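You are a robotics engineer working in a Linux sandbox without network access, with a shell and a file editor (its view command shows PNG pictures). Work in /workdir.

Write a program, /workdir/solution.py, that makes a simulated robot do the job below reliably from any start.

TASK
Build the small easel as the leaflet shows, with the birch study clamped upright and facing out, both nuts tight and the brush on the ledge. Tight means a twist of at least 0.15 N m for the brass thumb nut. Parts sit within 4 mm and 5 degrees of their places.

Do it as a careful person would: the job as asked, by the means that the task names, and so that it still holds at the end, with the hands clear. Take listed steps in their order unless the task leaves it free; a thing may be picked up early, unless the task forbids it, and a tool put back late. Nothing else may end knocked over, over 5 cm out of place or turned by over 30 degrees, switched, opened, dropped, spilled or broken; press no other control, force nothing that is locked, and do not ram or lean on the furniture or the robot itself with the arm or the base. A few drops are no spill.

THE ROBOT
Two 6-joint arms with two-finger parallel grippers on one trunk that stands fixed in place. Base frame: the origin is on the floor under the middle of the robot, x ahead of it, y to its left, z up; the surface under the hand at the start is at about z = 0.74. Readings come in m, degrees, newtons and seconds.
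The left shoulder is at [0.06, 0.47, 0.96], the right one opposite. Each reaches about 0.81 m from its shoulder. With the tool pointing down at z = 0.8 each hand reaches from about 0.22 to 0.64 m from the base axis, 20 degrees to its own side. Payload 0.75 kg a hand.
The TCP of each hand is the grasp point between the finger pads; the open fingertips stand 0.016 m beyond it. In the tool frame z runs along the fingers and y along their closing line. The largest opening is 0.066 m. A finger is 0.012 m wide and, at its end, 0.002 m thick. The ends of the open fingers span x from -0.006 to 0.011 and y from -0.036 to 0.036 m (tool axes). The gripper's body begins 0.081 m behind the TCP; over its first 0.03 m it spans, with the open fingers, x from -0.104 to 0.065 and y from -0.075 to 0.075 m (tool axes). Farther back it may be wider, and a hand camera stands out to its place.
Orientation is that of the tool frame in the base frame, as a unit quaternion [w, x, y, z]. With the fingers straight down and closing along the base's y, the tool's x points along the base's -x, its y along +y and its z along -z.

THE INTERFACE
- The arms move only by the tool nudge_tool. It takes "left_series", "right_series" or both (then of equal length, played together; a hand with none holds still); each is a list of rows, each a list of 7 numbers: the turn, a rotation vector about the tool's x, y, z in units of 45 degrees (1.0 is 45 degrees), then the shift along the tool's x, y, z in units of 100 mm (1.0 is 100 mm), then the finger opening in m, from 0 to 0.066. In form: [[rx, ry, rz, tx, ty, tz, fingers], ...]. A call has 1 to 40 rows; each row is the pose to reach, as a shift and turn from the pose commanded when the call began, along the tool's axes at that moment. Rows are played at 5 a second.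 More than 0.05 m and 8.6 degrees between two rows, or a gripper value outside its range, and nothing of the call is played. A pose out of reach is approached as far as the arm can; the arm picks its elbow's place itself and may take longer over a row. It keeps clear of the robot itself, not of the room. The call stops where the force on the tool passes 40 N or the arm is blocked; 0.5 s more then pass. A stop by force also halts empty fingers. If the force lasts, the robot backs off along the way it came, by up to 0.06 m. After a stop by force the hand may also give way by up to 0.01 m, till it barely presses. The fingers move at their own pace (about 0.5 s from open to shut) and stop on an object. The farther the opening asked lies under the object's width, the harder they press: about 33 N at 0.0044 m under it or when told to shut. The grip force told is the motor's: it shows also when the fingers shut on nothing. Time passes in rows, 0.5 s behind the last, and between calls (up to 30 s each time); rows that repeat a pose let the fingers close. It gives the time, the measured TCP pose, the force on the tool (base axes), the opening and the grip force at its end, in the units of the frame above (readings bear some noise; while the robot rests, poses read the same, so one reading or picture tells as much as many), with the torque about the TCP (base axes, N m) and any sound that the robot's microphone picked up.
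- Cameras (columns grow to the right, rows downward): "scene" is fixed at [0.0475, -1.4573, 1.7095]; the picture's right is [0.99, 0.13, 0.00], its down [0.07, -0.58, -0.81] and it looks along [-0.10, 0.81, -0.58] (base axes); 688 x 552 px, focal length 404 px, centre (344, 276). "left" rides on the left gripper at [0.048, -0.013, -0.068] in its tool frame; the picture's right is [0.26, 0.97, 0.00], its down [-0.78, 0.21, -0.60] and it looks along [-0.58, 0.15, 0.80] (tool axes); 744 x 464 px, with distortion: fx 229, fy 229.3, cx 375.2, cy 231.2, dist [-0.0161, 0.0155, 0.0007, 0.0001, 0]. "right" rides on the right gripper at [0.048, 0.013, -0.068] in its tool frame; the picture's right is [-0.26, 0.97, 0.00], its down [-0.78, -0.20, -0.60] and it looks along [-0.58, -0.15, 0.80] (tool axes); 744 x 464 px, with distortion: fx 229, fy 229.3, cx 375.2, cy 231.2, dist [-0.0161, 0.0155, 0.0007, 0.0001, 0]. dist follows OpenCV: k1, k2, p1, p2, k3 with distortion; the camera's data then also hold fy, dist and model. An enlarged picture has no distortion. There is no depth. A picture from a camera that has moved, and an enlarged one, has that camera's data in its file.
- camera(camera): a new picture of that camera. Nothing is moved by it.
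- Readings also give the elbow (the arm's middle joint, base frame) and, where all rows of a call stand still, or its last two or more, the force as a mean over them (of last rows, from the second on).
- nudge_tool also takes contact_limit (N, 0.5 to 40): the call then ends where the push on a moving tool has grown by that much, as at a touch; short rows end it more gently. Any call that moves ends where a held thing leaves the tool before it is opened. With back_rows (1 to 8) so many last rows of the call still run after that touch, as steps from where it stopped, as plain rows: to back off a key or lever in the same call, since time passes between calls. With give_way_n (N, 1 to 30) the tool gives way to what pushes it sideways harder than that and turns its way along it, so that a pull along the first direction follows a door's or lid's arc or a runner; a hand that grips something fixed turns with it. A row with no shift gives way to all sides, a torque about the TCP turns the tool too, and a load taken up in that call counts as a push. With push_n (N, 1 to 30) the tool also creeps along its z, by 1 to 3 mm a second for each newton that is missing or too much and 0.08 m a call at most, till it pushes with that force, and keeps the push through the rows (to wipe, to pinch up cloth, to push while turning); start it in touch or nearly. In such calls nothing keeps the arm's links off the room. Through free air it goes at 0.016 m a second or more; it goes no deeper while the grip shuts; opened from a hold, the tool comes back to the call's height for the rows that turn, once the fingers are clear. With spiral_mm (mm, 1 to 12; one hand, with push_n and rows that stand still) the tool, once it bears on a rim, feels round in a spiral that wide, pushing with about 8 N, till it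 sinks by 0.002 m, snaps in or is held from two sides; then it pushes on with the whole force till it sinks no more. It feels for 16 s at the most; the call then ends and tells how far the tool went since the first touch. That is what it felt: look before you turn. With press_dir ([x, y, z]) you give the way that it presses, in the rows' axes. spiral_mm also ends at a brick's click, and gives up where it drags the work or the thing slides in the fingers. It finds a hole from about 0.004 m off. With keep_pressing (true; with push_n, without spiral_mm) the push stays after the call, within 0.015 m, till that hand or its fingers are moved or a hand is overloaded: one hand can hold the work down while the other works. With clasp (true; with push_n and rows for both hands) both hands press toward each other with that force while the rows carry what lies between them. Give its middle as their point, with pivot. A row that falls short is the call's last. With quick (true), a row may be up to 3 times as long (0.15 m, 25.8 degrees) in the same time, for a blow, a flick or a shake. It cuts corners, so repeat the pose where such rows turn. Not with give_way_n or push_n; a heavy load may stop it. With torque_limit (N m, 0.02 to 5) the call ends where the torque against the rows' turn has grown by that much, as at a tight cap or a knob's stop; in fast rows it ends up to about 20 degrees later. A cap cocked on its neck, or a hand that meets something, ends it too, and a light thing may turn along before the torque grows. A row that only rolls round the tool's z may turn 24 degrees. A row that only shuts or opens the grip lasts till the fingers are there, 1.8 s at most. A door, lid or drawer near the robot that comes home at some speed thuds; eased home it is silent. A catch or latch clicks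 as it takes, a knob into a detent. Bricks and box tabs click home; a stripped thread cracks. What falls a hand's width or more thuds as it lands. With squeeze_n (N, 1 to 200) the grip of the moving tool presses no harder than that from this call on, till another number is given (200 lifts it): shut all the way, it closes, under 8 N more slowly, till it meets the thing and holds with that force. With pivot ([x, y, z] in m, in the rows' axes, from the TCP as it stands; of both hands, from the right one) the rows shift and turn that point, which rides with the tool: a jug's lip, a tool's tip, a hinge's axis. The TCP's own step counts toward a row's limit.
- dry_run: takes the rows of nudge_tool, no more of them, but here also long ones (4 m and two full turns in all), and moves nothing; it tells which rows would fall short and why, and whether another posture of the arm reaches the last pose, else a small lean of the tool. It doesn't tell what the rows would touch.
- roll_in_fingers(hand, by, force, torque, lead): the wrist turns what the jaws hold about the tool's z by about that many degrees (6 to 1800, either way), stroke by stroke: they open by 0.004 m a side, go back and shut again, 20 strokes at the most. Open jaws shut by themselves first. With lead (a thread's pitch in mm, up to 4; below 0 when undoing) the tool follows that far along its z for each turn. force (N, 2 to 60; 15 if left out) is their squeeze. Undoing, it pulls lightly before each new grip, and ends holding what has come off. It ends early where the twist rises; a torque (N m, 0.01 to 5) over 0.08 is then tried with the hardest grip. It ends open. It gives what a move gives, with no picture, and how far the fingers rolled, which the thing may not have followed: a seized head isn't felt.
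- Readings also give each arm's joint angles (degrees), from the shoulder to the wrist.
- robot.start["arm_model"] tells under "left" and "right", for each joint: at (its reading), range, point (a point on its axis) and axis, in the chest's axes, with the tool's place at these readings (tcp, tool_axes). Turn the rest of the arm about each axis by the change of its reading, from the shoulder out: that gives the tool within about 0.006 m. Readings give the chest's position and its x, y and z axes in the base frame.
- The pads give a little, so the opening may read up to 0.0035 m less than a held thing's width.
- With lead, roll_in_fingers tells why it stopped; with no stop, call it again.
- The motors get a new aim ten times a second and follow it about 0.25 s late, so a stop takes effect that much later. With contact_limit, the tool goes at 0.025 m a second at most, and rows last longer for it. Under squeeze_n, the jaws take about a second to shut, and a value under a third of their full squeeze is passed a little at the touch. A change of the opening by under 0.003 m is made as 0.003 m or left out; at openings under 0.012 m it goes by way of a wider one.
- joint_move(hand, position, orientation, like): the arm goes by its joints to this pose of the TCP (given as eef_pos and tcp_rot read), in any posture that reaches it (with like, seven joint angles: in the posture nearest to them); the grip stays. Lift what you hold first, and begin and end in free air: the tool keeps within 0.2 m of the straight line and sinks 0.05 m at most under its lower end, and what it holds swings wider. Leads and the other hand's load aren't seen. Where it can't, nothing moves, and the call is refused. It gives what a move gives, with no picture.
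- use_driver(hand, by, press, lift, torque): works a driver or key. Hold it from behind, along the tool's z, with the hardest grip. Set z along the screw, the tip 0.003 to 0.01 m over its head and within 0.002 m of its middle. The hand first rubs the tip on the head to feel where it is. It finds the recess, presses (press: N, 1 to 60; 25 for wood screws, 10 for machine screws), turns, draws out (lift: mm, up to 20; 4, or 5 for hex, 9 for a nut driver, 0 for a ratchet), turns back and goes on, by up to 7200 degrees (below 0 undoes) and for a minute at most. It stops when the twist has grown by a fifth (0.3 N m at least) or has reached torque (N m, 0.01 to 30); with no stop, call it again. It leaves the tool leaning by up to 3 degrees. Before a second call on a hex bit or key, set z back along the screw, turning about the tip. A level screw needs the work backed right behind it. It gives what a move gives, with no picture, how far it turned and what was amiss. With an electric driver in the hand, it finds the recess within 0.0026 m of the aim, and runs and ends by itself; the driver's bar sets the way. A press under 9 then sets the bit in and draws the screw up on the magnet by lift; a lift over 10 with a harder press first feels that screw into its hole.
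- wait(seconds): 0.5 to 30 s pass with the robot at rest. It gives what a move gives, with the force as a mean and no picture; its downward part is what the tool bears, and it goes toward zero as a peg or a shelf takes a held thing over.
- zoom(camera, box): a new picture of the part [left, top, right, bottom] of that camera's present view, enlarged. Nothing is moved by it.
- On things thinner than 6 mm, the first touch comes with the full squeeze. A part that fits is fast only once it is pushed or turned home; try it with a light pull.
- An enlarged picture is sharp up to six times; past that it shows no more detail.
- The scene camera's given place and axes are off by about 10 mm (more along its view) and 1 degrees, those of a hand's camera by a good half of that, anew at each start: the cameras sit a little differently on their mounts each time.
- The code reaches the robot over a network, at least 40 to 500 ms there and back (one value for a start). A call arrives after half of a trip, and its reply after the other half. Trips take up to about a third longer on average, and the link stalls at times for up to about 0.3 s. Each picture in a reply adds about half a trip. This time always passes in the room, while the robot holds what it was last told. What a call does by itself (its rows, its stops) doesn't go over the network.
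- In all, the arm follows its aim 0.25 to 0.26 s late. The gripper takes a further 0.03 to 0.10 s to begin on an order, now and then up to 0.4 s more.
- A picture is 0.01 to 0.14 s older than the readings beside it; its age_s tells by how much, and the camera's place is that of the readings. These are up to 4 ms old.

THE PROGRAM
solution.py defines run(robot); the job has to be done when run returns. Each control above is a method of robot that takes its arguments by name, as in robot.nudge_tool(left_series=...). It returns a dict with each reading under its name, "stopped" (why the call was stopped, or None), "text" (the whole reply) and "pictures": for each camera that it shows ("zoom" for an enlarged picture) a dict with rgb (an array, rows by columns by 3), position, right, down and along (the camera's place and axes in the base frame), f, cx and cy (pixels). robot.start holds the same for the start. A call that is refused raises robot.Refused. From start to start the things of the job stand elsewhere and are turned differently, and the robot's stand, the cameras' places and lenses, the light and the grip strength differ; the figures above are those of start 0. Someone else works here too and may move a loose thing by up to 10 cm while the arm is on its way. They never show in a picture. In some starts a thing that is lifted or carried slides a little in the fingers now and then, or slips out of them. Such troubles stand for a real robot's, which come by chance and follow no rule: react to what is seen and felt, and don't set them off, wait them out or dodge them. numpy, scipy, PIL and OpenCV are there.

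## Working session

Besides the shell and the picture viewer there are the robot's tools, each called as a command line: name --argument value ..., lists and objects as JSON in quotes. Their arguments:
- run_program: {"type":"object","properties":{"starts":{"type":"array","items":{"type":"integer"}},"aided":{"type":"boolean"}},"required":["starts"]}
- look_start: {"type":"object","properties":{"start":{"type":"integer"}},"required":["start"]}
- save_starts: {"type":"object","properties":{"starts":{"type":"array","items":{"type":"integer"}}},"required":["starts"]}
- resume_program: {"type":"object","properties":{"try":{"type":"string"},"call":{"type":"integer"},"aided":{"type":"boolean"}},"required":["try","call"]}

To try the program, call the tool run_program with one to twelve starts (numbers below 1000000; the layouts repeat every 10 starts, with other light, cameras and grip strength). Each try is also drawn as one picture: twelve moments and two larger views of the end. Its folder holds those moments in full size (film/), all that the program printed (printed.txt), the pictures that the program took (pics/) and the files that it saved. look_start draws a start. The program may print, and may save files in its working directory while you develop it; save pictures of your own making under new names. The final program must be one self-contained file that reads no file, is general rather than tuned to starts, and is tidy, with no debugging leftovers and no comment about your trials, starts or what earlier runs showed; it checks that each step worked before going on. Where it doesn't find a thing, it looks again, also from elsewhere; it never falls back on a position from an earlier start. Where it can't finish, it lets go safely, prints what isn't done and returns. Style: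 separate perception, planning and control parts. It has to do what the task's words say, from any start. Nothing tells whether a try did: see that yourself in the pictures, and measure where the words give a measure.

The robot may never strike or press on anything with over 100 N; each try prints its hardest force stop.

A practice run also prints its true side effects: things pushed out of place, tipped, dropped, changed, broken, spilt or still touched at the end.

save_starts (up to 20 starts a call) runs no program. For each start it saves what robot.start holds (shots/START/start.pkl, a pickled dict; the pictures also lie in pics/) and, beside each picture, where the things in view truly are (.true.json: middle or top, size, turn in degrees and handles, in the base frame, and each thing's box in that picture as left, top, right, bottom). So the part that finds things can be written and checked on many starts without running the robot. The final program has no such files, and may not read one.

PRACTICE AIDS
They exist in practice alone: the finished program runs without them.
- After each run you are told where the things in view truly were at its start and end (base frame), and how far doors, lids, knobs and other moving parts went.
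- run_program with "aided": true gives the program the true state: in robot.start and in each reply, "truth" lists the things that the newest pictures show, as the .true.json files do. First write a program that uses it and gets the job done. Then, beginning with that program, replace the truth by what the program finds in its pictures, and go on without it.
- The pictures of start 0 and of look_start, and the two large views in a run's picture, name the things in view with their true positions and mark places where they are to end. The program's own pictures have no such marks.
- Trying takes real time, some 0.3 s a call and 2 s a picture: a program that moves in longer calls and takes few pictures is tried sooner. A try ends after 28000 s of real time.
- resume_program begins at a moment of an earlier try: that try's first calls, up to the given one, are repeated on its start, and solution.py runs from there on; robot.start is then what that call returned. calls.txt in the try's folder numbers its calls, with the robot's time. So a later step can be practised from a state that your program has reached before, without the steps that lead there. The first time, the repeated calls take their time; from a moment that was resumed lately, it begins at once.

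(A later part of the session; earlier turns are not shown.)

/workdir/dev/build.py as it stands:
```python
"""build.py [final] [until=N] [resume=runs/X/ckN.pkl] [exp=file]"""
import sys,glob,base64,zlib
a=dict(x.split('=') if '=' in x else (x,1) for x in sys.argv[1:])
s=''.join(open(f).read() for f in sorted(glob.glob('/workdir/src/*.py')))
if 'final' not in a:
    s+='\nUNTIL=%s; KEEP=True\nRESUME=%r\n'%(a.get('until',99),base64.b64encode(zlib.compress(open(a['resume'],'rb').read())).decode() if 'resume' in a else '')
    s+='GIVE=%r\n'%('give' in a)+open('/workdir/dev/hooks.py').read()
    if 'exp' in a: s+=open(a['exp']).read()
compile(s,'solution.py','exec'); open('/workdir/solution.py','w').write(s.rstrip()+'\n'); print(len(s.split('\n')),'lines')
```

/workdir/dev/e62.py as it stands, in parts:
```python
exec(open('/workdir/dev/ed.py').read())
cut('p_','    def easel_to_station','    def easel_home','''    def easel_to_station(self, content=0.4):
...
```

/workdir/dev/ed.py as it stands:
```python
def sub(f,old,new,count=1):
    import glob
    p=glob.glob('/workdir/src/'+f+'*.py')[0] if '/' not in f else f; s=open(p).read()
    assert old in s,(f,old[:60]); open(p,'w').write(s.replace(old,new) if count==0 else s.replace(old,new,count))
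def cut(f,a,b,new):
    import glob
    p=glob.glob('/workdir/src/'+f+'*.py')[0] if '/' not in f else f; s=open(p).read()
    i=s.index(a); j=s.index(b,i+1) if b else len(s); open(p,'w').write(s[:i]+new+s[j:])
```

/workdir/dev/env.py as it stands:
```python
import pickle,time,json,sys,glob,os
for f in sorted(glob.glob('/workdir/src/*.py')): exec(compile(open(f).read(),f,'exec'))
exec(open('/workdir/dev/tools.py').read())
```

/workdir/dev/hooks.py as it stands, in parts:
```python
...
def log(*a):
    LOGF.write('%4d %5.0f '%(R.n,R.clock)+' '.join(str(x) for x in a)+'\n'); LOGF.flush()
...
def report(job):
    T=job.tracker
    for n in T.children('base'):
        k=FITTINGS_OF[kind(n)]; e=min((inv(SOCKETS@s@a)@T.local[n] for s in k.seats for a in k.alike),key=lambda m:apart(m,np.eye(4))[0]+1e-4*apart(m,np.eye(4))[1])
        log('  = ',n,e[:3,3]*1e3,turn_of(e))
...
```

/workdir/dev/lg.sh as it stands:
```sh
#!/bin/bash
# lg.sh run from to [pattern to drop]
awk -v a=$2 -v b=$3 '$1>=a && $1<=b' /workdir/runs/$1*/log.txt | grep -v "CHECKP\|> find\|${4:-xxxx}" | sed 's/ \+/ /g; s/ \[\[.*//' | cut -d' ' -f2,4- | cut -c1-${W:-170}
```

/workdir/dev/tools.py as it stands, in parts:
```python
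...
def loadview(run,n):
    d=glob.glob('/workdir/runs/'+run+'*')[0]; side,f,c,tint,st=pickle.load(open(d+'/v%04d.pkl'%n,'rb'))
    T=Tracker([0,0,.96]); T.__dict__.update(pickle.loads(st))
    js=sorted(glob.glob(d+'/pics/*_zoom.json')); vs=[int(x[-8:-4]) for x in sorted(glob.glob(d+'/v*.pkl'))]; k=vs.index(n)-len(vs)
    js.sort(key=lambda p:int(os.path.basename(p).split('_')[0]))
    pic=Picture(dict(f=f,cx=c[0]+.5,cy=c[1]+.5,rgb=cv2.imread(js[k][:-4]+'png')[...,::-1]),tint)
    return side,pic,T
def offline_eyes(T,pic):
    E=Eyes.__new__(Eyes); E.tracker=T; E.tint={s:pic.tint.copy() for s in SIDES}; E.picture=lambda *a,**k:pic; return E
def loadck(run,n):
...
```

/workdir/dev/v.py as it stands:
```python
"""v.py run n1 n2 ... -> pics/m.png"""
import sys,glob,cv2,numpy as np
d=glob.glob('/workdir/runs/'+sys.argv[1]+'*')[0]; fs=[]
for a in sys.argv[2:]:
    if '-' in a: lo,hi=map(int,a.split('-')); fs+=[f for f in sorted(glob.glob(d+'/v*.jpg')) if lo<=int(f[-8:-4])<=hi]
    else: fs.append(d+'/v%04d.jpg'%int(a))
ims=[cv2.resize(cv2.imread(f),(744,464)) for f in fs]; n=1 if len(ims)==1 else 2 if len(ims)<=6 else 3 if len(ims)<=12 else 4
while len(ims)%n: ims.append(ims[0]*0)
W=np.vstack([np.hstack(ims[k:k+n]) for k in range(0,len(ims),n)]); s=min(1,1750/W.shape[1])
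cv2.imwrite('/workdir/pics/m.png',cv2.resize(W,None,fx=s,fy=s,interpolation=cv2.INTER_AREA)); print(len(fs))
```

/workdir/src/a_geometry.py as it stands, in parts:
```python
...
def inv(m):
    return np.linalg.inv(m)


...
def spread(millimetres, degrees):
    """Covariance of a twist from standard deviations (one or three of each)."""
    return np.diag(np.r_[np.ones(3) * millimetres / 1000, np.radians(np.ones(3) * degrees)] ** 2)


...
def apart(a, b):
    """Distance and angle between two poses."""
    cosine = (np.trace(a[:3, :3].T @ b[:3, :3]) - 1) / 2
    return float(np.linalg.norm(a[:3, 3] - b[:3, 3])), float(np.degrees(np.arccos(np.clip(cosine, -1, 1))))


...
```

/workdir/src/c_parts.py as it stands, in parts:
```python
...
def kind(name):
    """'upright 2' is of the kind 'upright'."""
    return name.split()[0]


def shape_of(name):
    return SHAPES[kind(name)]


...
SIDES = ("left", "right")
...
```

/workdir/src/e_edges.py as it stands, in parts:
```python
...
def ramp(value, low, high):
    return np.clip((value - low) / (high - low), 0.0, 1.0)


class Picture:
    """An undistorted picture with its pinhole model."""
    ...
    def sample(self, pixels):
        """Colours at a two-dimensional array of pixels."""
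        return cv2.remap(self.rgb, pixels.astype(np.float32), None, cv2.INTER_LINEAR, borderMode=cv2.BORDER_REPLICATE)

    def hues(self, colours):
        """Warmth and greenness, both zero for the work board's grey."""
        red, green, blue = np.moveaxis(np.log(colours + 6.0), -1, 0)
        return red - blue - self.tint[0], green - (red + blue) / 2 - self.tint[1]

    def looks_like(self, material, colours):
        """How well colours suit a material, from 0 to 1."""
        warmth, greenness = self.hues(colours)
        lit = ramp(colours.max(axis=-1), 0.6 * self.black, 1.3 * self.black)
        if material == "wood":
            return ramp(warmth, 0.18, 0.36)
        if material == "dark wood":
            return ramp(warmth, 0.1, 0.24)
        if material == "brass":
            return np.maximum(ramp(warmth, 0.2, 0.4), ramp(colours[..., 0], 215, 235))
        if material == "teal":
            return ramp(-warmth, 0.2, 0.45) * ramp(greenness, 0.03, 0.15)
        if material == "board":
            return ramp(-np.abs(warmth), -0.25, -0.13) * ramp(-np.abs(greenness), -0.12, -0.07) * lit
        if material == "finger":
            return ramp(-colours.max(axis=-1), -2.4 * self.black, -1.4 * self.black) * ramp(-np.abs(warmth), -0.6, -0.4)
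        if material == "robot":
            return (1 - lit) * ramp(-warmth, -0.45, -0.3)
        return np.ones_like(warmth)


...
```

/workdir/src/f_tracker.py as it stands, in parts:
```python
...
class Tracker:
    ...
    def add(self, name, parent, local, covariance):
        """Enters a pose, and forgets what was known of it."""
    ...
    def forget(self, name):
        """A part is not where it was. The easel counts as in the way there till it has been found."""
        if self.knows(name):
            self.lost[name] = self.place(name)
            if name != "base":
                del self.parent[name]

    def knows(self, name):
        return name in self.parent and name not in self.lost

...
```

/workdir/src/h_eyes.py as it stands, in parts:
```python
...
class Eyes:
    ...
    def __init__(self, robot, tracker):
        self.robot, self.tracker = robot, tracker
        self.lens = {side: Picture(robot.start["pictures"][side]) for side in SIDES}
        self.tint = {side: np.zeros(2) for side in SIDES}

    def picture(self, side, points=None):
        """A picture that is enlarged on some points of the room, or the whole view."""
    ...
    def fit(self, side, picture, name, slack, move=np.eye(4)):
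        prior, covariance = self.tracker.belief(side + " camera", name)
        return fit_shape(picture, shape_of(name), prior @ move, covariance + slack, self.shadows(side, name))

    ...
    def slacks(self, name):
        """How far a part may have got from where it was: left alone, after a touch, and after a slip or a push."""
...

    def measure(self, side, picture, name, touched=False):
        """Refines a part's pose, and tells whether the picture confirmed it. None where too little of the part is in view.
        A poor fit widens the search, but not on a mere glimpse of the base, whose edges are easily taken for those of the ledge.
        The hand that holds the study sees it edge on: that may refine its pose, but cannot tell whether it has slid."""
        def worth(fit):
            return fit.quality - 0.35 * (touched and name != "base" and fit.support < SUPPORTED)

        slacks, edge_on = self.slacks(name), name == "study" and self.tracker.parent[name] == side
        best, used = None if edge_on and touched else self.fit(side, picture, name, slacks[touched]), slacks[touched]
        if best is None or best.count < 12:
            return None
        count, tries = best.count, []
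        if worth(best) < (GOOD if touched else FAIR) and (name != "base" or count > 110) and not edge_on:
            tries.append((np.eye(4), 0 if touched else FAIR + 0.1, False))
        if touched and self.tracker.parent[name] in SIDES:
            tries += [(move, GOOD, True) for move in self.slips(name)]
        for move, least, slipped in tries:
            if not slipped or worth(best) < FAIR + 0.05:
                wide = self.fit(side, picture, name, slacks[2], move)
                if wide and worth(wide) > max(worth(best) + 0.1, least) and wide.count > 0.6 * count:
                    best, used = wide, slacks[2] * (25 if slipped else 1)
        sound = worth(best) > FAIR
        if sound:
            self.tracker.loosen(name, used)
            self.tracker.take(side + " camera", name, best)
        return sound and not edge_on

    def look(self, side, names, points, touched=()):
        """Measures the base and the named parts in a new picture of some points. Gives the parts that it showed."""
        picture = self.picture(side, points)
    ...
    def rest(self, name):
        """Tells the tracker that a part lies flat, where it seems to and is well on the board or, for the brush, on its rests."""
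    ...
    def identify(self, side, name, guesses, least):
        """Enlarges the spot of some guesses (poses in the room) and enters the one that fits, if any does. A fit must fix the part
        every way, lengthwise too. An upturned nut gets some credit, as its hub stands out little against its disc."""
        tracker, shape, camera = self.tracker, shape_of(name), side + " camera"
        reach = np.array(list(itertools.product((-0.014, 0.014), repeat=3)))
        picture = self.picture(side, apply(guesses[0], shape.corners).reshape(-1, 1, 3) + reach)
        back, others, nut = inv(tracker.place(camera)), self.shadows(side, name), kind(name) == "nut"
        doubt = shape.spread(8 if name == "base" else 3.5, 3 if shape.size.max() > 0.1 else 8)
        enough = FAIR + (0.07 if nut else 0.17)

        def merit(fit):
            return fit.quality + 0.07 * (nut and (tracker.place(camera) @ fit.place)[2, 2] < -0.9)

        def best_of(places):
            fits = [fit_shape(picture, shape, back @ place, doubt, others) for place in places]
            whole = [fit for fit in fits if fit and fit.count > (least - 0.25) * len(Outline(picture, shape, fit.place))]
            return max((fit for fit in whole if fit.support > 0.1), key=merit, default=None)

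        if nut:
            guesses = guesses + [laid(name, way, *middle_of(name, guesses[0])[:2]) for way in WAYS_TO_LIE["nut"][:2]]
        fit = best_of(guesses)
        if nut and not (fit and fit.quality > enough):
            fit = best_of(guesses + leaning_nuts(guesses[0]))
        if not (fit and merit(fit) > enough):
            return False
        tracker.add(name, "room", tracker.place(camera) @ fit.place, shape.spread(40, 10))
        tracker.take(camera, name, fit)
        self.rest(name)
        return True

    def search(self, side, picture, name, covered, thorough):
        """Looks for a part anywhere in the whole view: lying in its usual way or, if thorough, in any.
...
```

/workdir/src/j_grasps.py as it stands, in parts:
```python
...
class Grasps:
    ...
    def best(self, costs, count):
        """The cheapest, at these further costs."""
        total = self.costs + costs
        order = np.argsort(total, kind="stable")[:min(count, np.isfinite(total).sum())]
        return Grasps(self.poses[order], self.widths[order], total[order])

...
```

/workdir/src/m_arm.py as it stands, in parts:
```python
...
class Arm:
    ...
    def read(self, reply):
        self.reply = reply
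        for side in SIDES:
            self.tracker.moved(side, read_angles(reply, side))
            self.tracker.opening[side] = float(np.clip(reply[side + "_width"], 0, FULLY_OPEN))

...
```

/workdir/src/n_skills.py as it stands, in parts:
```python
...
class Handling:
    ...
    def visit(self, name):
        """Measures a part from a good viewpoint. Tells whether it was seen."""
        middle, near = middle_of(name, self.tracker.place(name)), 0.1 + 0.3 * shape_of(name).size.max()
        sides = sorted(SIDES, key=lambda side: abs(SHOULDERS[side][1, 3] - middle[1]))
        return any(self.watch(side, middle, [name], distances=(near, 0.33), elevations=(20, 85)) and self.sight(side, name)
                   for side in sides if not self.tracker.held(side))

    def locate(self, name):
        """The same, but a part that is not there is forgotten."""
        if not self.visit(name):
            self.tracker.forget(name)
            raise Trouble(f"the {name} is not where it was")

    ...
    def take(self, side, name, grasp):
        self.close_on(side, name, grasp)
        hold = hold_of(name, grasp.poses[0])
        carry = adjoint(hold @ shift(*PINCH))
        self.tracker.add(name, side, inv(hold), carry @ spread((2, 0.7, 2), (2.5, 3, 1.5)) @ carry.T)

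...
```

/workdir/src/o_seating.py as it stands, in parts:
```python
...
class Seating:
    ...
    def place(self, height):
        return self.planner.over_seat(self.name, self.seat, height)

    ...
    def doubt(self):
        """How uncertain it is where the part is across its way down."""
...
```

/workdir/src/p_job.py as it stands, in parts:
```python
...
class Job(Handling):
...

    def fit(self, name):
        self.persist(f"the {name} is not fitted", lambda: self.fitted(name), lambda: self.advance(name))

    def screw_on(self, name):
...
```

```bash
cd /workdir; cat > /tmp/e.py <<'E'
exec(open('/workdir/dev/ed.py').read())
sub('h_','''        self.tint = {side: np.zeros(2) for side in SIDES}
''','''        self.tint = {side: np.zeros(2) for side in SIDES}
        self.unsure = set()
''')
sub('h_','''    def measure(self, side''','''    def doubt(self, name):
        """A lying post may have been pushed along its length. No picture confirms it from now on, till one has shown an end of it."""
        if kind(name) in ("upright", "mast") and self.tracker.parent.get(name) == "room" and abs(self.tracker.place(name)[2, 2]) < 0.5:
            self.unsure.add(name)

    def measure(self, side''')
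sub('h_','''            self.tracker.take(side + " camera", name, best)
        return sound and not edge_on
''','''            self.tracker.take(side + " camera", name, best)
            if np.linalg.inv(best.information + np.linalg.inv(shape_of(name).spread(10, 3)))[2, 2] < 0.007 ** 2:
                self.unsure.discard(name)
        return sound and not edge_on and name not in self.unsure
''')
sub('h_','''        tracker.take(camera, name, fit)
        self.rest(name)
''','''        tracker.take(camera, name, fit)
        self.unsure.discard(name)
        self.rest(name)
''')
sub('n_','''        if not self.visit(name):
            self.tracker.forget(name)
''','''        self.eyes.doubt(name)
        if not self.visit(name):
            self.tracker.forget(name)
''')
sub('p_','''    def fit(self, name):
''','''    def fit(self, name):
        self.eyes.doubt(name)
''')
sub('/workdir/dev/tools.py','E.tracker=T;','E.tracker=T; E.unsure=set();')
E
python /tmp/e.py; python dev/lint.py; python dev/v.py 041_start126 757 761 763 766 772 781; ls runs/041_start122/ck0[12]*; W=150 dev/lg.sh 041_start128 463 490 'XXX' | head -50
```

```text
lines 2927 longest 146
6
runs/041_start122/ck0100.pkl
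runs/041_start122/ck0109.pkl
runs/041_start122/ck0130.pkl
runs/041_start122/ck0139.pkl
runs/041_start122/ck0154.pkl
runs/041_start122/ck0172.pkl
runs/041_start122/ck0181.pkl
runs/041_start122/ck0198.pkl
runs/041_start122/ck0239.pkl
runs/041_start122/ck0245.pkl
runs/041_start122/ck0252.pkl
runs/041_start122/ck0263.pkl
runs/041_start122/ck0274.pkl
runs/041_start122/ck0294.pkl
463 see 463 right base 0.97/110 study 0.88/58
463 * drag base [ 404.9 -250.6 751. ] yaw -1.7 wrist 0.5 friction 11.5 study [-36.5 1.2 58.1] [0.1 1.7 0.2]
463 = study [ 0.9 1.2 -0.5] [0.1 1.7 0.2]
463 = mast [-0.1 -0.6 0.7] [0. 1.8 0. ]
463 = upright 1 [-0.8 0.7 0.4] [0.4 2. 0.4]
463 = upright 2 [0.4 0.4 0.4] [ 0. -1.5 0.2]
463 = rail [-6.1 -0.7 0.4] [-0.1 -1. -0.5]
463 = clamp [ 4.4 1.2 -0.7] [-0.2 4.6 -0.3]
463 = ledge [0. 0.5 0.4] [ 0.2 -0.2 -0.2]
463 STEP 13
463 PLAN nut 1 [left,pinch[-0.7 -1.3 8. ] z[ 0. 0. -1.] y[-0.9 0.5 0. ],lay 1.1] [ -54. 58. 50. -0. 71. -141.]
463 > reach_for left nut 1 pinch[-0.7 -1.3 8. ] z[ 0. 0. -1.] y[-0.9 0.5 0. ]
464 grip left 37.2 -> 36.9 0.1
465 move left 356mm err [-0.2 0.9 -0.3] 0.2deg F [-3.9 0.6 0.5] w 36.9
465 grip left 37.2 -> 36.9 0.0
466 see 466 left nut 1 0.71/108
467 move left 30mm err [-0.5 0.7 -0.1] 0.4deg F [-0.3 -0.3 0.7] w 36.9
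468 see 468 left nut 1 0.74/114
469 move left 20mm err [-1.5 -0.1 -0.4] 0.3deg F [-1.4 0.1 1.3] w 36.9
470 move left 1mm err [-0.3 -0.3 -0.9] 0.2deg F [-3.2 -0.3 0.5] w 36.9
471 grip left 0.0 -> 23.9 30.2
472 move left 55mm err [ 0.1 0.2 -0.5] 0.1deg F [ 0. -0.7 -3.6] w 23.9
473 see 473 left nut 1 0.82/98
473 PLAN nut 1 [left,pinch[-0.8 -1.3 6.9] z[ 0. 0. -1.] y[-0.9 0.5 0. ],lay 0.7] [-55. 58. 50. -1. 72. 137.]
473 > lay left nut 1 lay 0.7
475 move left 375mm err [-0.4 -0.2 -0.3] 0.3deg F [-4.7 6.9 0.5] w 23.9
476 see 476 left base 0.87/162 board 0.56/28 nut 1 0.81/47
477 ! nudge_tool stopped in row 6 (left hand): the held thing left the tool; the commanded pose is now the measured one
477 > resume
479 move left 43mm STOPPED err [ 0.2 -0.9 3.9] 0.5deg F [ 2.9 -4.4 -0.6] w 0.0
479 TROUBLE the left arm was stopped
480 > let_go left
482 grip left 8.0 -> 8.0 0.0
483 move left 50mm contact err [-0.2 0.6 -0.1] 0.1deg F [ 0.4 -1. -2. ] w 8.0
484 see 484 left base 0.77/219
485 grip left 66.0 -> 66.0 0.1
486 grip right 66.0 -> 65.7 0.1
488 move left 246mm err [-1.3 -0.4 -1.9] 0.3deg F [ 2.9 -3. -0.7] w 66.0
490 see 489 left base 0.73/250 board 0.97/185 brush 0.87/23
```

View /workdir/pics/m.png

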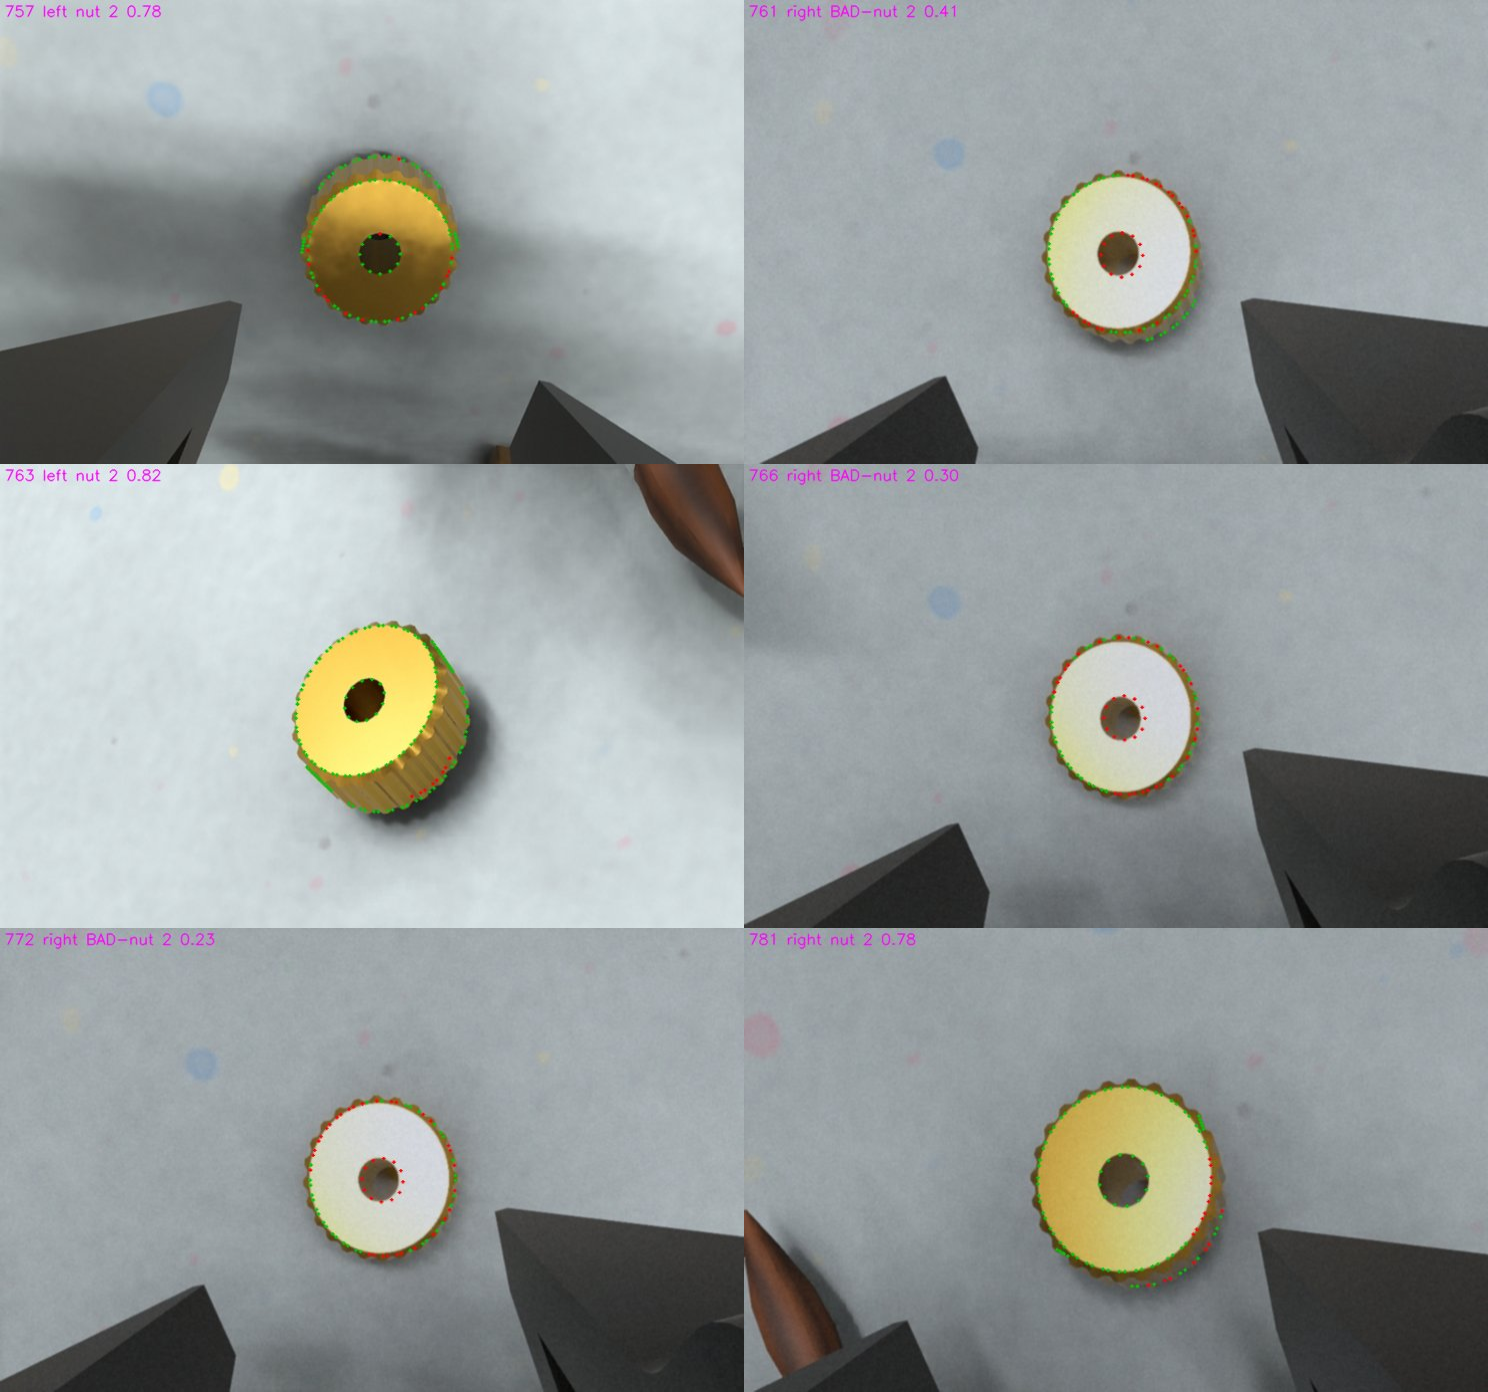

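```bash
cd /workdir; cat > dev/t68.py <<'E'
exec(open('/workdir/dev/env.py').read()); import re,random
old=Picture.looks_like
def new(self,material,colours):
    if material!='brass': return old(self,material,colours)
    warmth,_=self.hues(colours); g=np.clip(4.5*self.black,180,215)
    return np.maximum(ramp(warmth,.2,.4),ramp(colours[...,0],g,g+20))
views=[]
for d in sorted(glob.glob('runs/041_start*')):
    for l in open(d+'/log.txt'):
        m=re.search(r'see (\d+) .*?(BAD-)?(nut \d) ([\d.]+)/(\d+)',l)
        if m and int(m.group(5))>40: views.append((d[5:],int(m.group(1)),m.group(3),bool(m.group(2))))
random.seed(0); bad=[v for v in views if v[3]]; good=random.sample([v for v in views if not v[3]],220); print(len(views),len(bad))
res=[]
for run,n,name,b in bad+good:
    side,pic,T=loadview(run,n)
    if not T.knows(name): continue
    E=offline_eyes(T,pic); q=[]
    for f in (old,new):
        Picture.looks_like=f; r=E.fit(side,pic,name,E.slacks(name)[1]); q.append(r)
    if q[0] and q[1]: res.append((q[1].quality-q[0].quality,q[0].quality,run,n,b,1e3*apart(q[0].place,q[1].place)[0],pic.black*4))
res.sort()
for r in res[:8]+res[-14:]: print('%.2f %.2f %s %d %s %.2fmm %.0f'%r)
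print('mean',np.mean([r[0] for r in res]),'bad',sorted(round(r[1],2) for r in res if r[4]))
E
timeout 550 python dev/t68.py
```

```text
758 9
-0.00 0.58 041_start122 91 False 0.24mm 156
-0.00 0.78 041_start121 45 False 0.00mm 169
-0.00 0.38 041_start126 790 True 0.00mm 198
-0.00 0.79 041_start126 768 False 0.00mm 255
0.00 0.05 041_start136 29 True 0.00mm 161
0.00 0.56 041_start122 582 False 0.00mm 198
0.00 0.57 041_start136 855 False 0.00mm 193
0.00 0.57 041_start124 688 False 0.00mm 214
0.00 0.63 041_start128 664 False 0.00mm 207
0.00 0.78 041_start132 707 False 0.03mm 186
0.00 1.00 041_start132 78 False 0.00mm 144
0.00 1.00 041_start129 41 False 0.00mm 188
0.03 0.70 041_start126 783 False 0.00mm 188
0.05 0.90 041_start120 692 False 0.00mm 162
0.15 0.77 041_start129 517 False 0.02mm 163
0.19 0.73 041_start129 512 False 0.43mm 178
0.27 0.53 041_start126 791 True 0.01mm 186
0.32 0.53 041_start129 504 True 0.08mm 180
0.36 0.38 041_start126 761 True 0.10mm 180
0.56 0.14 041_start126 772 True 0.84mm 178
0.56 0.17 041_start126 766 True 0.90mm 175
0.59 0.31 041_start126 800 True 4.93mm 179
mean 0.014119603095406191 bad [0.05, 0.14, 0.17, 0.31, 0.38, 0.38, 0.48, 0.53, 0.53]
```

```bash
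cd /workdir; cat > /tmp/e.py <<'E'
exec(open('/workdir/dev/ed.py').read())
sub('e_','''            return np.maximum(ramp(warmth, 0.2, 0.4), ramp(colours[..., 0], 215, 235))
''','''            glare = np.clip(4.5 * self.black, 180, 215)
            return np.maximum(ramp(warmth, 0.2, 0.4), ramp(colours[..., 0], glare, glare + 20))
''')
E
python /tmp/e.py; python dev/lint.py; grep -n "CHECKPOINT 239" -A1 runs/041_start122/log.txt | head; python dev/build.py give until=7 resume=runs/041_start122/ck0239.pkl; cat > /tmp/x.py <<'E'
def experiment(job):
    job.fit("mast"); report(job)
E
python dev/build.py give resume=runs/041_start122/ck0239.pkl exp=/tmp/x.py
```

```text
lines 2928 longest 146
353: 239   442 CHECKPOINT 239
354: 239   442 CHECKPOINT 239
355- 239   442 > find [base,mast]
3052 lines
3054 lines
```

resume_program --try "041_start122" --call 239

```text
start 122: the program ran to its end; ended at 564 s after 66 calls; force stops 0; side effects: none; picture: runs/042_start122/film.png
truly, at the start (base frame, m): easel upright middle [0.475, 0.101, 0.759], turned -92.0 degrees; easel upright middle [0.485, 0.159, 0.759], turned -88.0 degrees; easel mast middle [0.465, 0.207, 0.759], turned -89.0 degrees; easel ledge middle [0.352, -0.338, 0.761], turned -102.0 degrees; birch study middle [0.625, -0.325, 0.813], turned -90.0 degrees; easel clamp block middle [0.493, -0.419, 0.763], turned -13.0 degrees; easel head rail middle [0.46, 0.262, 0.758], turned -1.0 degrees; sable brush middle [0.345, -0.07, 0.765], turned -94.0 degrees; brass thumb nut middle [0.372, 0.046, 0.759], turned -84.0 degrees; brass thumb nut middle [0.673, 0.243, 0.752], turned 85.0 degrees; easel base middle [0.507, -0.07, 0.774], turned -90.0 degrees; easel work board middle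 [0.49, -0.07, 0.759], turned -90.0 degrees; folded painting t-shirt middle [0.47, 0.465, 0.771], turned -89.0 degrees
truly, at the end (base frame, m): easel upright middle [0.501, 0.0, 0.878], turned -90.0 degrees; easel upright middle [0.501, -0.14, 0.878], turned -90.0 degrees; easel mast middle [0.503, -0.07, 0.887], turned 90.0 degrees; easel ledge middle [0.471, -0.07, 0.807], turned -90.0 degrees; birch study middle [0.625, -0.325, 0.813], turned -90.0 degrees; easel clamp block middle [0.493, -0.419, 0.763], turned -13.0 degrees; easel head rail middle [0.46, 0.262, 0.758], turned -1.0 degrees; sable brush middle [0.345, -0.07, 0.765], turned -108.0 degrees; brass thumb nut middle [0.372, 0.046, 0.759], turned -84.0 degrees; brass thumb nut middle [0.631, 0.133, 0.759], turned 103.0 degrees; easel base middle [0.508, -0.07, 0.774], turned -90.0 degrees; easel work board middle [0.49, -0.07, 0.759], turned -90.0 degrees; blue ringed brush middle [0.67, -0.512, 0.761], turned -90.0 degrees; red ringed brush middle [0.67, -0.544, 0.761], turned -90.0 degrees; easel leaflet middle [0.886, -0.048, 0.873], turned -101.0 degrees
Trying again: the mast is not where it was
calls 305 clock 562.1 real 182 cpu 8
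```

```bash
cd /workdir; W=150 dev/lg.sh 042_start122 239 310 'grip|move' | head -50; W=150 dev/lg.sh 041_start120 333 442 'grip|see' | head -90
```

```text
239 PLAN mast [left,pinch[ 0. 0. 145.] z[1. 0. 0.] y[0. 1. 0.],seat 1.1] [ -66. 66. 40. 85. 65. -103.]
239 > reach_for left mast pinch[ 0. 0. 145.] z[1. 0. 0.] y[0. 1. 0.]
240 grip left 31.0 -> 30.9 0.1
241 move left 148mm err [ 0.2 -0.1 -0.5] 0.3deg F [ 4.7 -2.3 -1.9] w 30.9
241 grip left 31.0 -> 30.9 0.0
242 see 242 left base 0.85/96 BAD-mast 0.34/191/s0.00
242 > visit mast
242 > watch left [0.5 0.2 0.8] [mast]
243 move left 54mm err [ 0.5 0.1 -0.1] 0.2deg F [ 4. -2.8 -1.2] w 30.9
244 see 244 left base 0.90/168 mast 0.63/360/s0.17 BAD-mast 0.63/360/s0.17
244 > watch right [0.5 0.2 0.8] [mast]
245 move right 300mm err [-0.3 0.7 0. ] 0.2deg F [-4.1 -6.3 0.1] w 66.0
246 see 246 right BAD-mast 0.60/423/s0.01
246 TROUBLE the mast is not where it was
247 see 247 left base 0.86/213
248 grip left 66.0 -> 66.0 0.0
249 move right 198mm err [ 0.8 -0.4 -0. ] 0.3deg F [3.5 2.8 0.5] w 66.0
251 see 250 right base 0.90/128 board 0.96/142 study 0.84/59 clamp 0.77/24 brush 0.97/30 rail 0.95/118 nut 2 0.72/14
251 see 251 right mast 0.93/375
251 PLAN mast [left,pinch[ 0. 0. 165.] z[1. 0. 0.] y[-0. -1. 0.],seat 1.1] [-66. 64. 40. 84. 65. 79.]
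251 > reach_for left mast pinch[ 0. 0. 165.] z[1. 0. 0.] y[-0. -1. 0.]
252 grip left 31.0 -> 30.9 0.0
253 move left 92mm err [ 0.4 -0.5 0.6] 0.2deg F [-1.7 1.2 1.3] w 30.9
253 grip left 31.0 -> 30.9 0.1
254 see 254 left mast 0.97/198
255 move left 30mm err [-0.1 -0. 2.1] 0.2deg F [-0.3 -0.7 0.9] w 30.9
256 move left 2mm err [-1.4 0.6 -0.8] 0.3deg F [-5. 2.7 1.6] w 30.9
257 see 257 left mast 0.96/188
258 move left 19mm err [-1.1 0.2 -0.5] 0.2deg F [-0.8 -0.4 1.2] w 30.9
259 grip left 0.0 -> 16.8 29.8
260 move left 55mm err [-0.3 -0.1 -0.9] 0.3deg F [ 0.2 0.8 -2.8] w 16.8
261 see 261 left mast 0.99/151
261 PLAN mast [left,pinch[ 0.3 -0.1 165. ] z[ 1. 0. -0.] y[ 0. -1. -0.],seat 0.9] [-66. 65. 39. 84. 65. 80.]
261 > park right
262 move right 409mm err [ 0.4 -0.2 0.4] 0.3deg F [2.3 1.3 0.5] w 66.0
263 move left 323mm err [-0.2 -0. -5.7] 0.7deg F [ 0.5 1.1 -0.5] w 16.8
263 > watch right [ 0.5 -0.1 0.8] [mast,ledge]
264 move right 362mm err [ 0.2 -0.6 -0.2] 0.2deg F [-2.2 -1.4 1. ] w 66.0
265 see 265 left base 1.00/17 ledge 0.70/195 mast 0.93/143
266 see 266 right base 0.87/146 ledge 0.76/419 mast 0.75/51
266 * mast offs [-2. 1.5 60.7] turn [ 0.7 0.9 -0.8] doubt 0.57 pinch [ -0. 0. 166.6] z [57.3 1.1 0.3]
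266 > line_up 0.0485
267 move left 12mm err [ 0.6 -0.1 -2.4] 0.3deg F [-0.6 3.5 0.9] w 16.8
268 move left 2mm err [-0.5 0.8 1.1] 0.1deg F [ 0.7 0.1 -3.2] w 16.8
269 move left 1mm err [-0.5 0.3 -2. ] 0.3deg F [ 1.1 -3.4 -0.1] w 16.8
270 move left 2mm err [ 0.2 0.5 -0.5] 0.3deg F [-3. 8.6 -0.2] w 16.8
271 see 271 left base 1.00/17 ledge 0.68/185 mast 0.92/144
272 see 272 right base 0.86/132 ledge 0.76/636 mast 0.77/91
272 * mast offs [-0.1 0.3 48.1] turn [0.1 0.2 0.2] doubt 0.46 pinch [ -0.1 0. 166.7] z [57.3 0.9 0.3]
272 > lower 0.0355
333 see 333 right clamp 0.76/203
333 = study [ 0.3 -0. 1.3] [ 0.1 1.9 -0.2]
333 = ledge [ 1. -0.2 0.9] [-0. -0.5 0.1]
333 = upright 1 [-0.3 -0.2 1. ] [-0.3 1.6 0.5]
333 = upright 2 [ 1.1 -0.3 1.2] [-0.2 -1.7 -0.2]
333 = clamp [-4.9 0.7 -1.2] [ 0.3 -4.7 -0.2]
333 = mast [ 0.6 -0. 1. ] [-0.1 -1.9 -0. ]
333 STEP 11
333 PLAN rail [left,pinch[0. 0. 7.5] z[ 0. -0. -1.] y[1. 0. 0.],hand over 0.8] [ -35. 10. 103. -133. 44. 65.]
333 > reach_for left rail pinch[0. 0. 7.5] z[ 0. -0. -1.] y[1. 0. 0.]
334 move left 272mm err [-0.1 0.4 -0.4] 0.3deg F [-3.3 3. 1.3] w 29.9
335 grip left 43.0 -> 42.9 0.1
336 see 336 left rail 0.94/259
337 move left 29mm err [ 0.9 -0.4 0.2] 0.3deg F [0.1 1.2 1.1] w 42.9
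338 see 338 left rail 0.92/251
339 move left 20mm err [0.8 0.8 0.1] 0.3deg F [-1.1 0.1 1.5] w 42.9
340 grip left 0.0 -> 29.0 26.0
341 move left 55mm err [ 0.2 1.1 -0.2] 0.2deg F [ 0.3 -0.4 -2.8] w 29.0
342 see 342 left rail 0.93/220
342 PLAN rail [left,pinch[-0. -0.9 7.6] z[ 0. 0. -1.] y[ 1. -0. 0.],hand over 0.7] [-36. 34. 59. -59. 72. -75.]
342 > hand_over left rail hand over 0.7
343 move left 319mm err [ 0.2 -0.4 0.2] 0.2deg F [-5. 3.7 -1.3] w 29.0
344 see 344 left base 0.85/76 rail 0.78/220
344 > reach_for right rail pinch[ 0. 50. 7.5] z[ 0. -1. 0.] y[1. 0. 0.]
345 grip right 43.0 -> 43.2 0.0
346 move right 225mm err [ 0.2 0.2 -0.4] 0.4deg F [-1.5 -2.8 -3.3] w 43.2
346 grip right 43.0 -> 43.2 0.1
347 see 347 right rail 0.84/160
348 move right 30mm err [ 0.4 -0.6 -2.4] 0.4deg F [-1.3 -0.8 -0.2] w 43.2
349 see 349 right rail 0.78/191
350 move right 27mm err [-0.7 -0.8 -3.3] 0.6deg F [-0.7 -1.5 0.1] w 43.2
351 move right 3mm err [ 0.5 -1.6 2. ] 0.3deg F [ 0.3 1. -1.4] w 43.2
352 move right 3mm err [-0.1 0. 2.5] 0.4deg F [-1. -2.4 -0.5] w 43.2
353 move right 2mm err [ 0. 0.2 -0.5] 0.1deg F [ 0.2 -0.9 0.1] w 43.2
354 see 354 right rail 0.77/207
355 move right 20mm err [ 1.3 -1.4 0.3] 0.2deg F [0.6 0. 1.1] w 43.2
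356 move right 2mm err [ 1.2 -1. -0.4] 0.3deg F [-2.1 -3.7 -2.8] w 43.2
357 move right 2mm err [ 0.3 0.2 -0.4] 0.2deg F [3.3 4.6 2.9] w 43.2
358 grip right 0.0 -> 29.0 26.0
358 > let_go left
360 grip left 42.0 -> 42.0 0.0
361 move left 50mm contact err [-0. -0.1 -0.1] 0.1deg F [ 5.7 -3.2 0.5] w 42.0
362 see 362 right rail 0.67/218
362 PLAN rail [right,pinch[ 0.2 50.3 8.2] z[-0. -1. -0.] y[ 1. -0. 0.],seat 0.1] [ 11. 38. 89. 97. 81. -117.]
363 move right 216mm err [ 0.5 0.6 -0.7] 0.5deg F [-3.8 -0.6 -0.6] w 29.0
363 > watch left [ 0.5 -0.1 1. ] [rail,mast,upright 1,upright 2]
364 move left 72mm err [ 0.4 -0.1 -1.5] 0.3deg F [ 3.6 -3.5 0.8] w 42.0
365 see 365 right mast 0.99/41 rail 0.67/175
366 see 366 left base 0.89/107/s0.19 mast 0.83/64 upright 1 0.62/23 upright 2 0.86/59 rail 0.83/190
366 * rail offs [-2.2 0.8 69.1 -2. 0.8 68.9] turn [ 0.1 -0.3 0. ] doubt 0.47 pinch [ 0. 50.5 8.6] z [ -0.2 -57.3 -0. ]
366 > line_up 0.0500
367 move right 19mm err [0.7 0.3 0.9] 0.2deg F [1.1 0.7 0.9] w 29.0
368 move right 1mm err [ 0.4 -0.4 -1.3] 0.2deg F [-1.2 -0.5 0.9] w 29.0
369 move right 1mm err [-0.7 -0.2 0.1] 0.2deg F [4.1 0.8 0.1] w 29.0
370 move right 1mm err [-0.5 0.8 -0.2] 0.2deg F [-2.2 -0.5 -0.1] w 29.0
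371 see 371 right mast 0.70/38 upright 2 0.81/28 rail 0.63/159
372 see 372 left base 0.87/122 mast 0.83/60 upright 1 0.62/31 upright 2 0.87/73 rail 0.80/292
372 * rail offs [-0.7 0.7 49.4 -0.3 0.7 49.1] turn [ 0.1 -0. -0.1] doubt 0.39 pinch [-0. 50.5 8.6] z [ -0.2 -57.3 0. ]
372 > lower 0.0370
373 move right 12mm contact err [ 0.5 -0.4 2. ] 0.3deg F [0.4 1.3 0.5] w 29.0
374 see 374 right mast 0.86/32 upright 2 0.70/48 rail 0.61/143
375 see 375 left base 0.87/132 mast 0.84/51 upright 1 0.62/31 upright 2 0.85/71 rail 0.85/274
375 * rail offs [-0.6 -0.2 39.2 0.5 -0.2 39.3] turn [-0. -0. -0.2] doubt 0.60 pinch [ 0. 50.3 8.3] z [ -0.1 -57.3 0.2]
375 > line_up 0.0310
376 move right 8mm err [ 0.6 -0.3 1.4] 0.3deg F [ 0.7 -0.1 1.1] w 29.0
377 move right 2mm err [-1.1 -0.9 1.6] 0.2deg F [ 4.1 -0.3 1. ] w 29.0
378 move right 2mm err [-1.4 -0.5 0.3] 0.4deg F [-3.8 -1.9 1.2] w 29.0
379 move right 1mm err [ 0.1 -0.3 0.3] 0.2deg F [-4.7 -1.2 0.3] w 29.0
380 see 380 right mast 0.75/22 upright 2 0.72/54 rail 0.59/142
381 see 381 left base 0.86/137/s0.09 mast 0.74/54 upright 1 0.60/32 upright 2 0.92/61 rail 0.86/256
381 * rail offs [ 0.2 -0.5 31.1 0.3 -0.5 30.8] turn [ 0.1 0.1 -0. ] doubt 0.76 pinch [-0. 50.3 8.4] z [ -0.1 -57.3 0.2]
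381 > lower 0.0180
382 move right 13mm contact err [0.4 0.1 0.9] 0.2deg F [ 0. -0.2 1.8] w 29.0
383 see 383 right upright 2 0.63/59 rail 0.57/132
384 see 384 left base 0.88/147 mast 0.72/56 upright 1 0.57/32 upright 2 0.91/53 rail 0.85/208
384 * rail offs [-0. -0.1 18.2 1.1 -0.1 17.2] turn [ 0.4 0.1 -0.4] doubt 0.92 pinch [-0. 50.2 8.9] z [ 0.1 -57.3 0.5]
384 > lower -0.0030
385 move right 21mm contact err [0.4 0.4 3.2] 0.5deg F [ 0.5 -0.4 2.6] w 29.0
386 see 386 right upright 2 0.57/58 rail 0.57/108
387 see 387 left base 0.89/163 mast 0.76/56 upright 1 0.66/23 upright 2 0.72/42 rail 0.84/179
387 * rail offs [ 0.5 -1.4 1. 12.8 -0.9 1.9] turn [-0.4 0.5 -5. ] doubt 3.45 pinch [ 0.1 50.3 8.4] z [ 0.1 -57.3 0.3]
387 > let_go right
389 grip right 42.0 -> 42.0 0.0
390 move right 65mm contact err [-0.2 0.5 2.1] 0.3deg F [ 3.8 0. -1.1] w 42.0
391 see 391 left base 0.88/123 rail 0.83/345
392 see 392 right rail 0.81/104
392 > visit rail
392 > watch right [ 0.5 -0.1 1. ] [rail]
393 move right 126mm err [-0.2 0.5 1.2] 0.3deg F [ 0.6 -0.1 -1.5] w 42.0
394 see 394 right base 0.94/161 rail 0.79/381
```

```bash
cd /workdir; W=150 dev/lg.sh 041_start120 394 442 'grip|see|move' | head -40; python dev/v.py 041_start120 384 387 391 392 394 386; cat src/o_seating.py
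```

```text
394 see 394 right base 0.94/161 rail 0.79/381
394 TROUBLE the rail does not sit in its place
395 see 395 left base 0.90/178
395 PLAN rail [right,pinch[ 0. 25. 7.5] z[ 0. -1. 0.] y[-1. 0. 0.],seat 0.1] [14. 39. 88. 98. 79. 62.]
395 > reach_for right rail pinch[ 0. 25. 7.5] z[ 0. -1. 0.] y[-1. 0. 0.]
397 move right 136mm err [ 0.2 -0. 0.5] 0.1deg F [-4.6 -0.1 2.3] w 42.0
398 grip right 43.0 -> 42.0 0.1
399 see 399 right base 1.00/20 rail 0.73/119
400 move right 46mm err [-0.6 -0.2 -0.8] 0.4deg F [-4.5 -2.1 1. ] w 42.0
401 see 401 right base 0.84/61 rail 0.77/154
402 move right 30mm err [ 0.1 -0.2 -0.5] 0.3deg F [-5. -2.1 0.6] w 42.0
403 see 403 right base 0.57/38 rail 0.75/182
404 move right 20mm err [ 0.4 0.3 -0.2] 0.1deg F [-4.6 -2. 0.5] w 42.0
405 grip right 0.0 -> 29.0 26.2
406 move right 55mm err [-1.1 0.3 0.9] 0.3deg F [ 0.5 -1.1 -3.1] w 29.0
407 see 407 right rail 0.81/220
407 PLAN rail [right,pinch[-0.2 24.6 7.8] z[-0. -1. 0.] y[-1. 0. 0.],seat 0.0] [14. 39. 88. 99. 79. 62.]
408 move right 17mm err [-0.1 0.1 -0.4] 0.6deg F [-5.2 -0.2 -0.1] w 29.0
408 > watch left [ 0.5 -0.1 1. ] [rail,mast,upright 1,upright 2]
409 move left 159mm err [ 0.7 -0. 2.6] 0.4deg F [1.7 0.1 1.5] w 42.0
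410 see 410 right upright 2 0.64/15 rail 0.81/211
411 see 411 left mast 0.73/97 upright 1 0.65/110 upright 2 0.57/30 rail 0.76/140
411 * rail offs [ -2.8 1.7 70. -13.6 1.3 70.1] turn [-0. -0.1 4.3] doubt 0.58 pinch [-0.2 24.5 7.7] z [ -0.2 -57.3 0.2]
411 > line_up 0.0500
412 move right 21mm err [-0. 0.5 2.3] 0.1deg F [ 5.6 0.4 -1.8] w 29.0
413 move right 2mm err [ 1.4 -0.9 -2. ] 0.1deg F [-0.3 0. 0.8] w 29.0
414 move right 3mm err [ 0.3 0.3 -0.6] 0.2deg F [ 3.8 0.8 -2.9] w 29.0
415 move right 1mm err [0. 0. 0.9] 0.2deg F [ 5.4 1.5 -2.4] w 29.0
416 see 416 right rail 0.80/211
417 see 417 left mast 0.81/97 upright 1 0.68/158 upright 2 0.64/39 rail 0.79/184
417 * rail offs [-0.3 -0. 51.2 -0.4 -0. 50.5] turn [ 0.3 0. -0.1] doubt 0.57 pinch [-0.2 24.5 7.7] z [ -0.3 -57.3 0.3]
417 > lower 0.0370
418 move right 14mm contact err [-0.3 0.4 0.4] 0.3deg F [1.4 0.3 0.4] w 29.0
419 see 419 right rail 0.79/211
420 see 420 left mast 0.75/65 upright 1 0.66/169 upright 2 0.72/33 rail 0.81/200
420 * rail offs [-0.3 0.6 36.9 0.1 0.6 36.9] turn [ 0. 0.2 -0.3] doubt 1.28 pinch [-0.2 24.6 7.9] z [ -0.3 -57.3 0.3]
420 > line_up 0.0310
421 move right 6mm err [0.6 0.6 0.8] 0.3deg F [0.1 0.4 0.5] w 29.0
422 move right 1mm err [-0.3 0.3 -0.6] 0.3deg F [ 0.5 -0.1 1.1] w 29.0
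423 see 423 right mast 0.73/19 rail 0.78/211
6
# ============================================================================
# CONTROL 3: seating a part on the easel, with the other hand's camera watching
# ============================================================================


class Seating:
    """One attempt to lower a held part onto its seat."""

    def __init__(self, handling, name, place):
        self.handling, self.tracker, self.planner, self.name = handling, handling.tracker, handling.planner, name
        self.side, self.fitting = self.tracker.parent[name], FITTINGS_OF[kind(name)]
        self.arm, self.seat = handling.arms[self.side], inv(self.tracker.place("base")) @ place
        self.tips = np.outer(self.fitting.tips, EY)
        self.guides, self.views = sorted({guide for gate in self.fitting.gates for guide in self.guides_at(gate)}), []

    def guides_at(self, height):
        return self.planner.posts(self.name, self.seat, height) or ["ledge" if self.tracker.parent.get("ledge") == "base" else "base"]

    def place(self, height):
        return self.planner.over_seat(self.name, self.seat, height)

    def tool(self, height):
        return self.place(height) @ inv(self.tracker.local[self.name])

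    def offsets(self):
        return self.planner.offsets(self.name, self.seat)

    def height(self):
        return self.offsets()[:, 2].mean()

    def astray(self):
        """How far the part is off its way down, and by how much it is turned."""
        return np.abs(self.offsets()[:, :2]).max(), apart(self.tracker.place(self.name), self.place(0))[1]

    def doubt(self):
        """How uncertain it is where the part is across its way down."""
        across, deviations = (inv(self.planner.easel()) @ self.tracker.place(self.name))[:2, :3], []
        slopes = [across @ np.c_[np.eye(3), -skew(point)] for point in (*self.tips, self.tips.mean(axis=0))]
        for guide in self.guides_at(self.height()):
            covariance = self.tracker.belief(guide, self.name)[1]
            deviations.append(min(np.linalg.eigvalsh(slope @ covariance @ slope.T)[-1] for slope in slopes) ** 0.5)
        return max(deviations)

    def new_view(self, height):
        """Brings the other hand's camera to a new view of the tips at about this height."""
        watcher, top = OTHER[self.side], self.fitting.top
        busy = [self.tool(level) for level in np.linspace(0, top, 2 + int(top / 0.04))] + [self.tool(0) @ shift(z=-STAND_OFF)]
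        near = 0.09 + 0.8 * np.ptp(self.fitting.tips)
        self.handling.watch(watcher, self.place(height)[:3, 3], [self.name] + self.guides, busy, distances=(near, 0.32), used=self.views)
        self.views.append(self.tracker.place(watcher + " camera")[:3, 3])

    def inspect(self, touched=(), wide=False):
        """Measures the part and what guides it with both cameras. Tells whether the part was seen."""
        eyes, names, touched = self.handling.eyes, self.guides + [self.name], set(touched)
        margin = np.array(list(itertools.product((-1, 1), repeat=3))) * (0.07 if wide else 0.04)
        around = (apply(self.tracker.place(self.name), self.tips)[:, None] + margin).reshape(-1, 3)
        seen = eyes.look(self.side, names, np.vstack([eyes.whole(self.name), around]), touched)
        seen |= eyes.look(OTHER[self.side], names, np.vstack([eyes.whole(self.name), around]) if wide else around, touched - seen)
        return self.name in seen

    def review(self, height):
        """Finds the part from a new view, as it may have slid in the fingers."""
        for _ in range(3):
            self.new_view(height)
            if self.inspect([self.name], wide=True):
                return
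        raise Trouble(f"the {self.name} is not seen in the fingers")

    def line_up(self, height):
        """Holds the part right over its way down."""
        for attempt in range(7):
            tips, leeway = apply(self.tracker.local[self.name], np.vstack([self.tips, 0.05 * EZ])), self.fitting.leeway * (1 + 0.1 * attempt)
            if self.arm.settle(self.tool(height), 0.35 * leeway, tips, self.planner.easel()[:3, 2]) > BLOCKED:
                raise Trouble(f"something holds the {self.name} back")
            if not self.inspect():
                self.review(height)
            elif self.doubt() > 0.45 * leeway:
                self.new_view(height)
            elif self.astray()[0] + 1.2 * self.doubt() < leeway and self.astray()[1] < 1.2 + 0.2 * attempt:
                return
        raise Trouble(f"the {self.name} cannot be lined up")

    def lower(self, height):
        """Lowers the part, which may rub. Tells whether it got there."""
        self.arm.line(self.tool(height), CREEP if self.height() - height < 0.03 else SLOW, free=False)
        self.inspect(["base", self.name, *self.guides])
        return self.height() < max(height, self.fitting.drop) + 0.0025

    def pass_gate(self, gate):
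        """Lines the part up over a hole or a post and lowers it past that; from the last one in stages down to its seat."""
        fitting = self.fitting
        levels = [gate - 0.008] if gate > 0.015 else []
        if gate == fitting.gates[-1]:
            levels += list(np.linspace(fitting.drop - 0.003, gate - 0.008, 1 + int(gate / 0.035), endpoint=False)[::-1])
        self.line_up(gate + fitting.drop + 0.005)
        return all(self.lower(level) or self.lower(level) for level in levels)

    def run(self):
        first = self.fitting.gates[0] + self.fitting.drop
        self.handling.make_way(self.side, [self.tool(0), self.tool(self.fitting.top), self.tool(0) @ shift(z=-STAND_OFF)])
        if self.planner.progress(self.name) == "loose":
            self.handling.travel(self.side, [self.planner.approach(self.name) @ self.tool(0)])
        self.review(first)
        for _ in range(3):
            if all(map(self.pass_gate, self.fitting.gates)):
                return
            self.arm.line(self.tool(first + 0.012), free=False)
            self.review(first)
        raise Trouble(f"the {self.name} does not go down")
```

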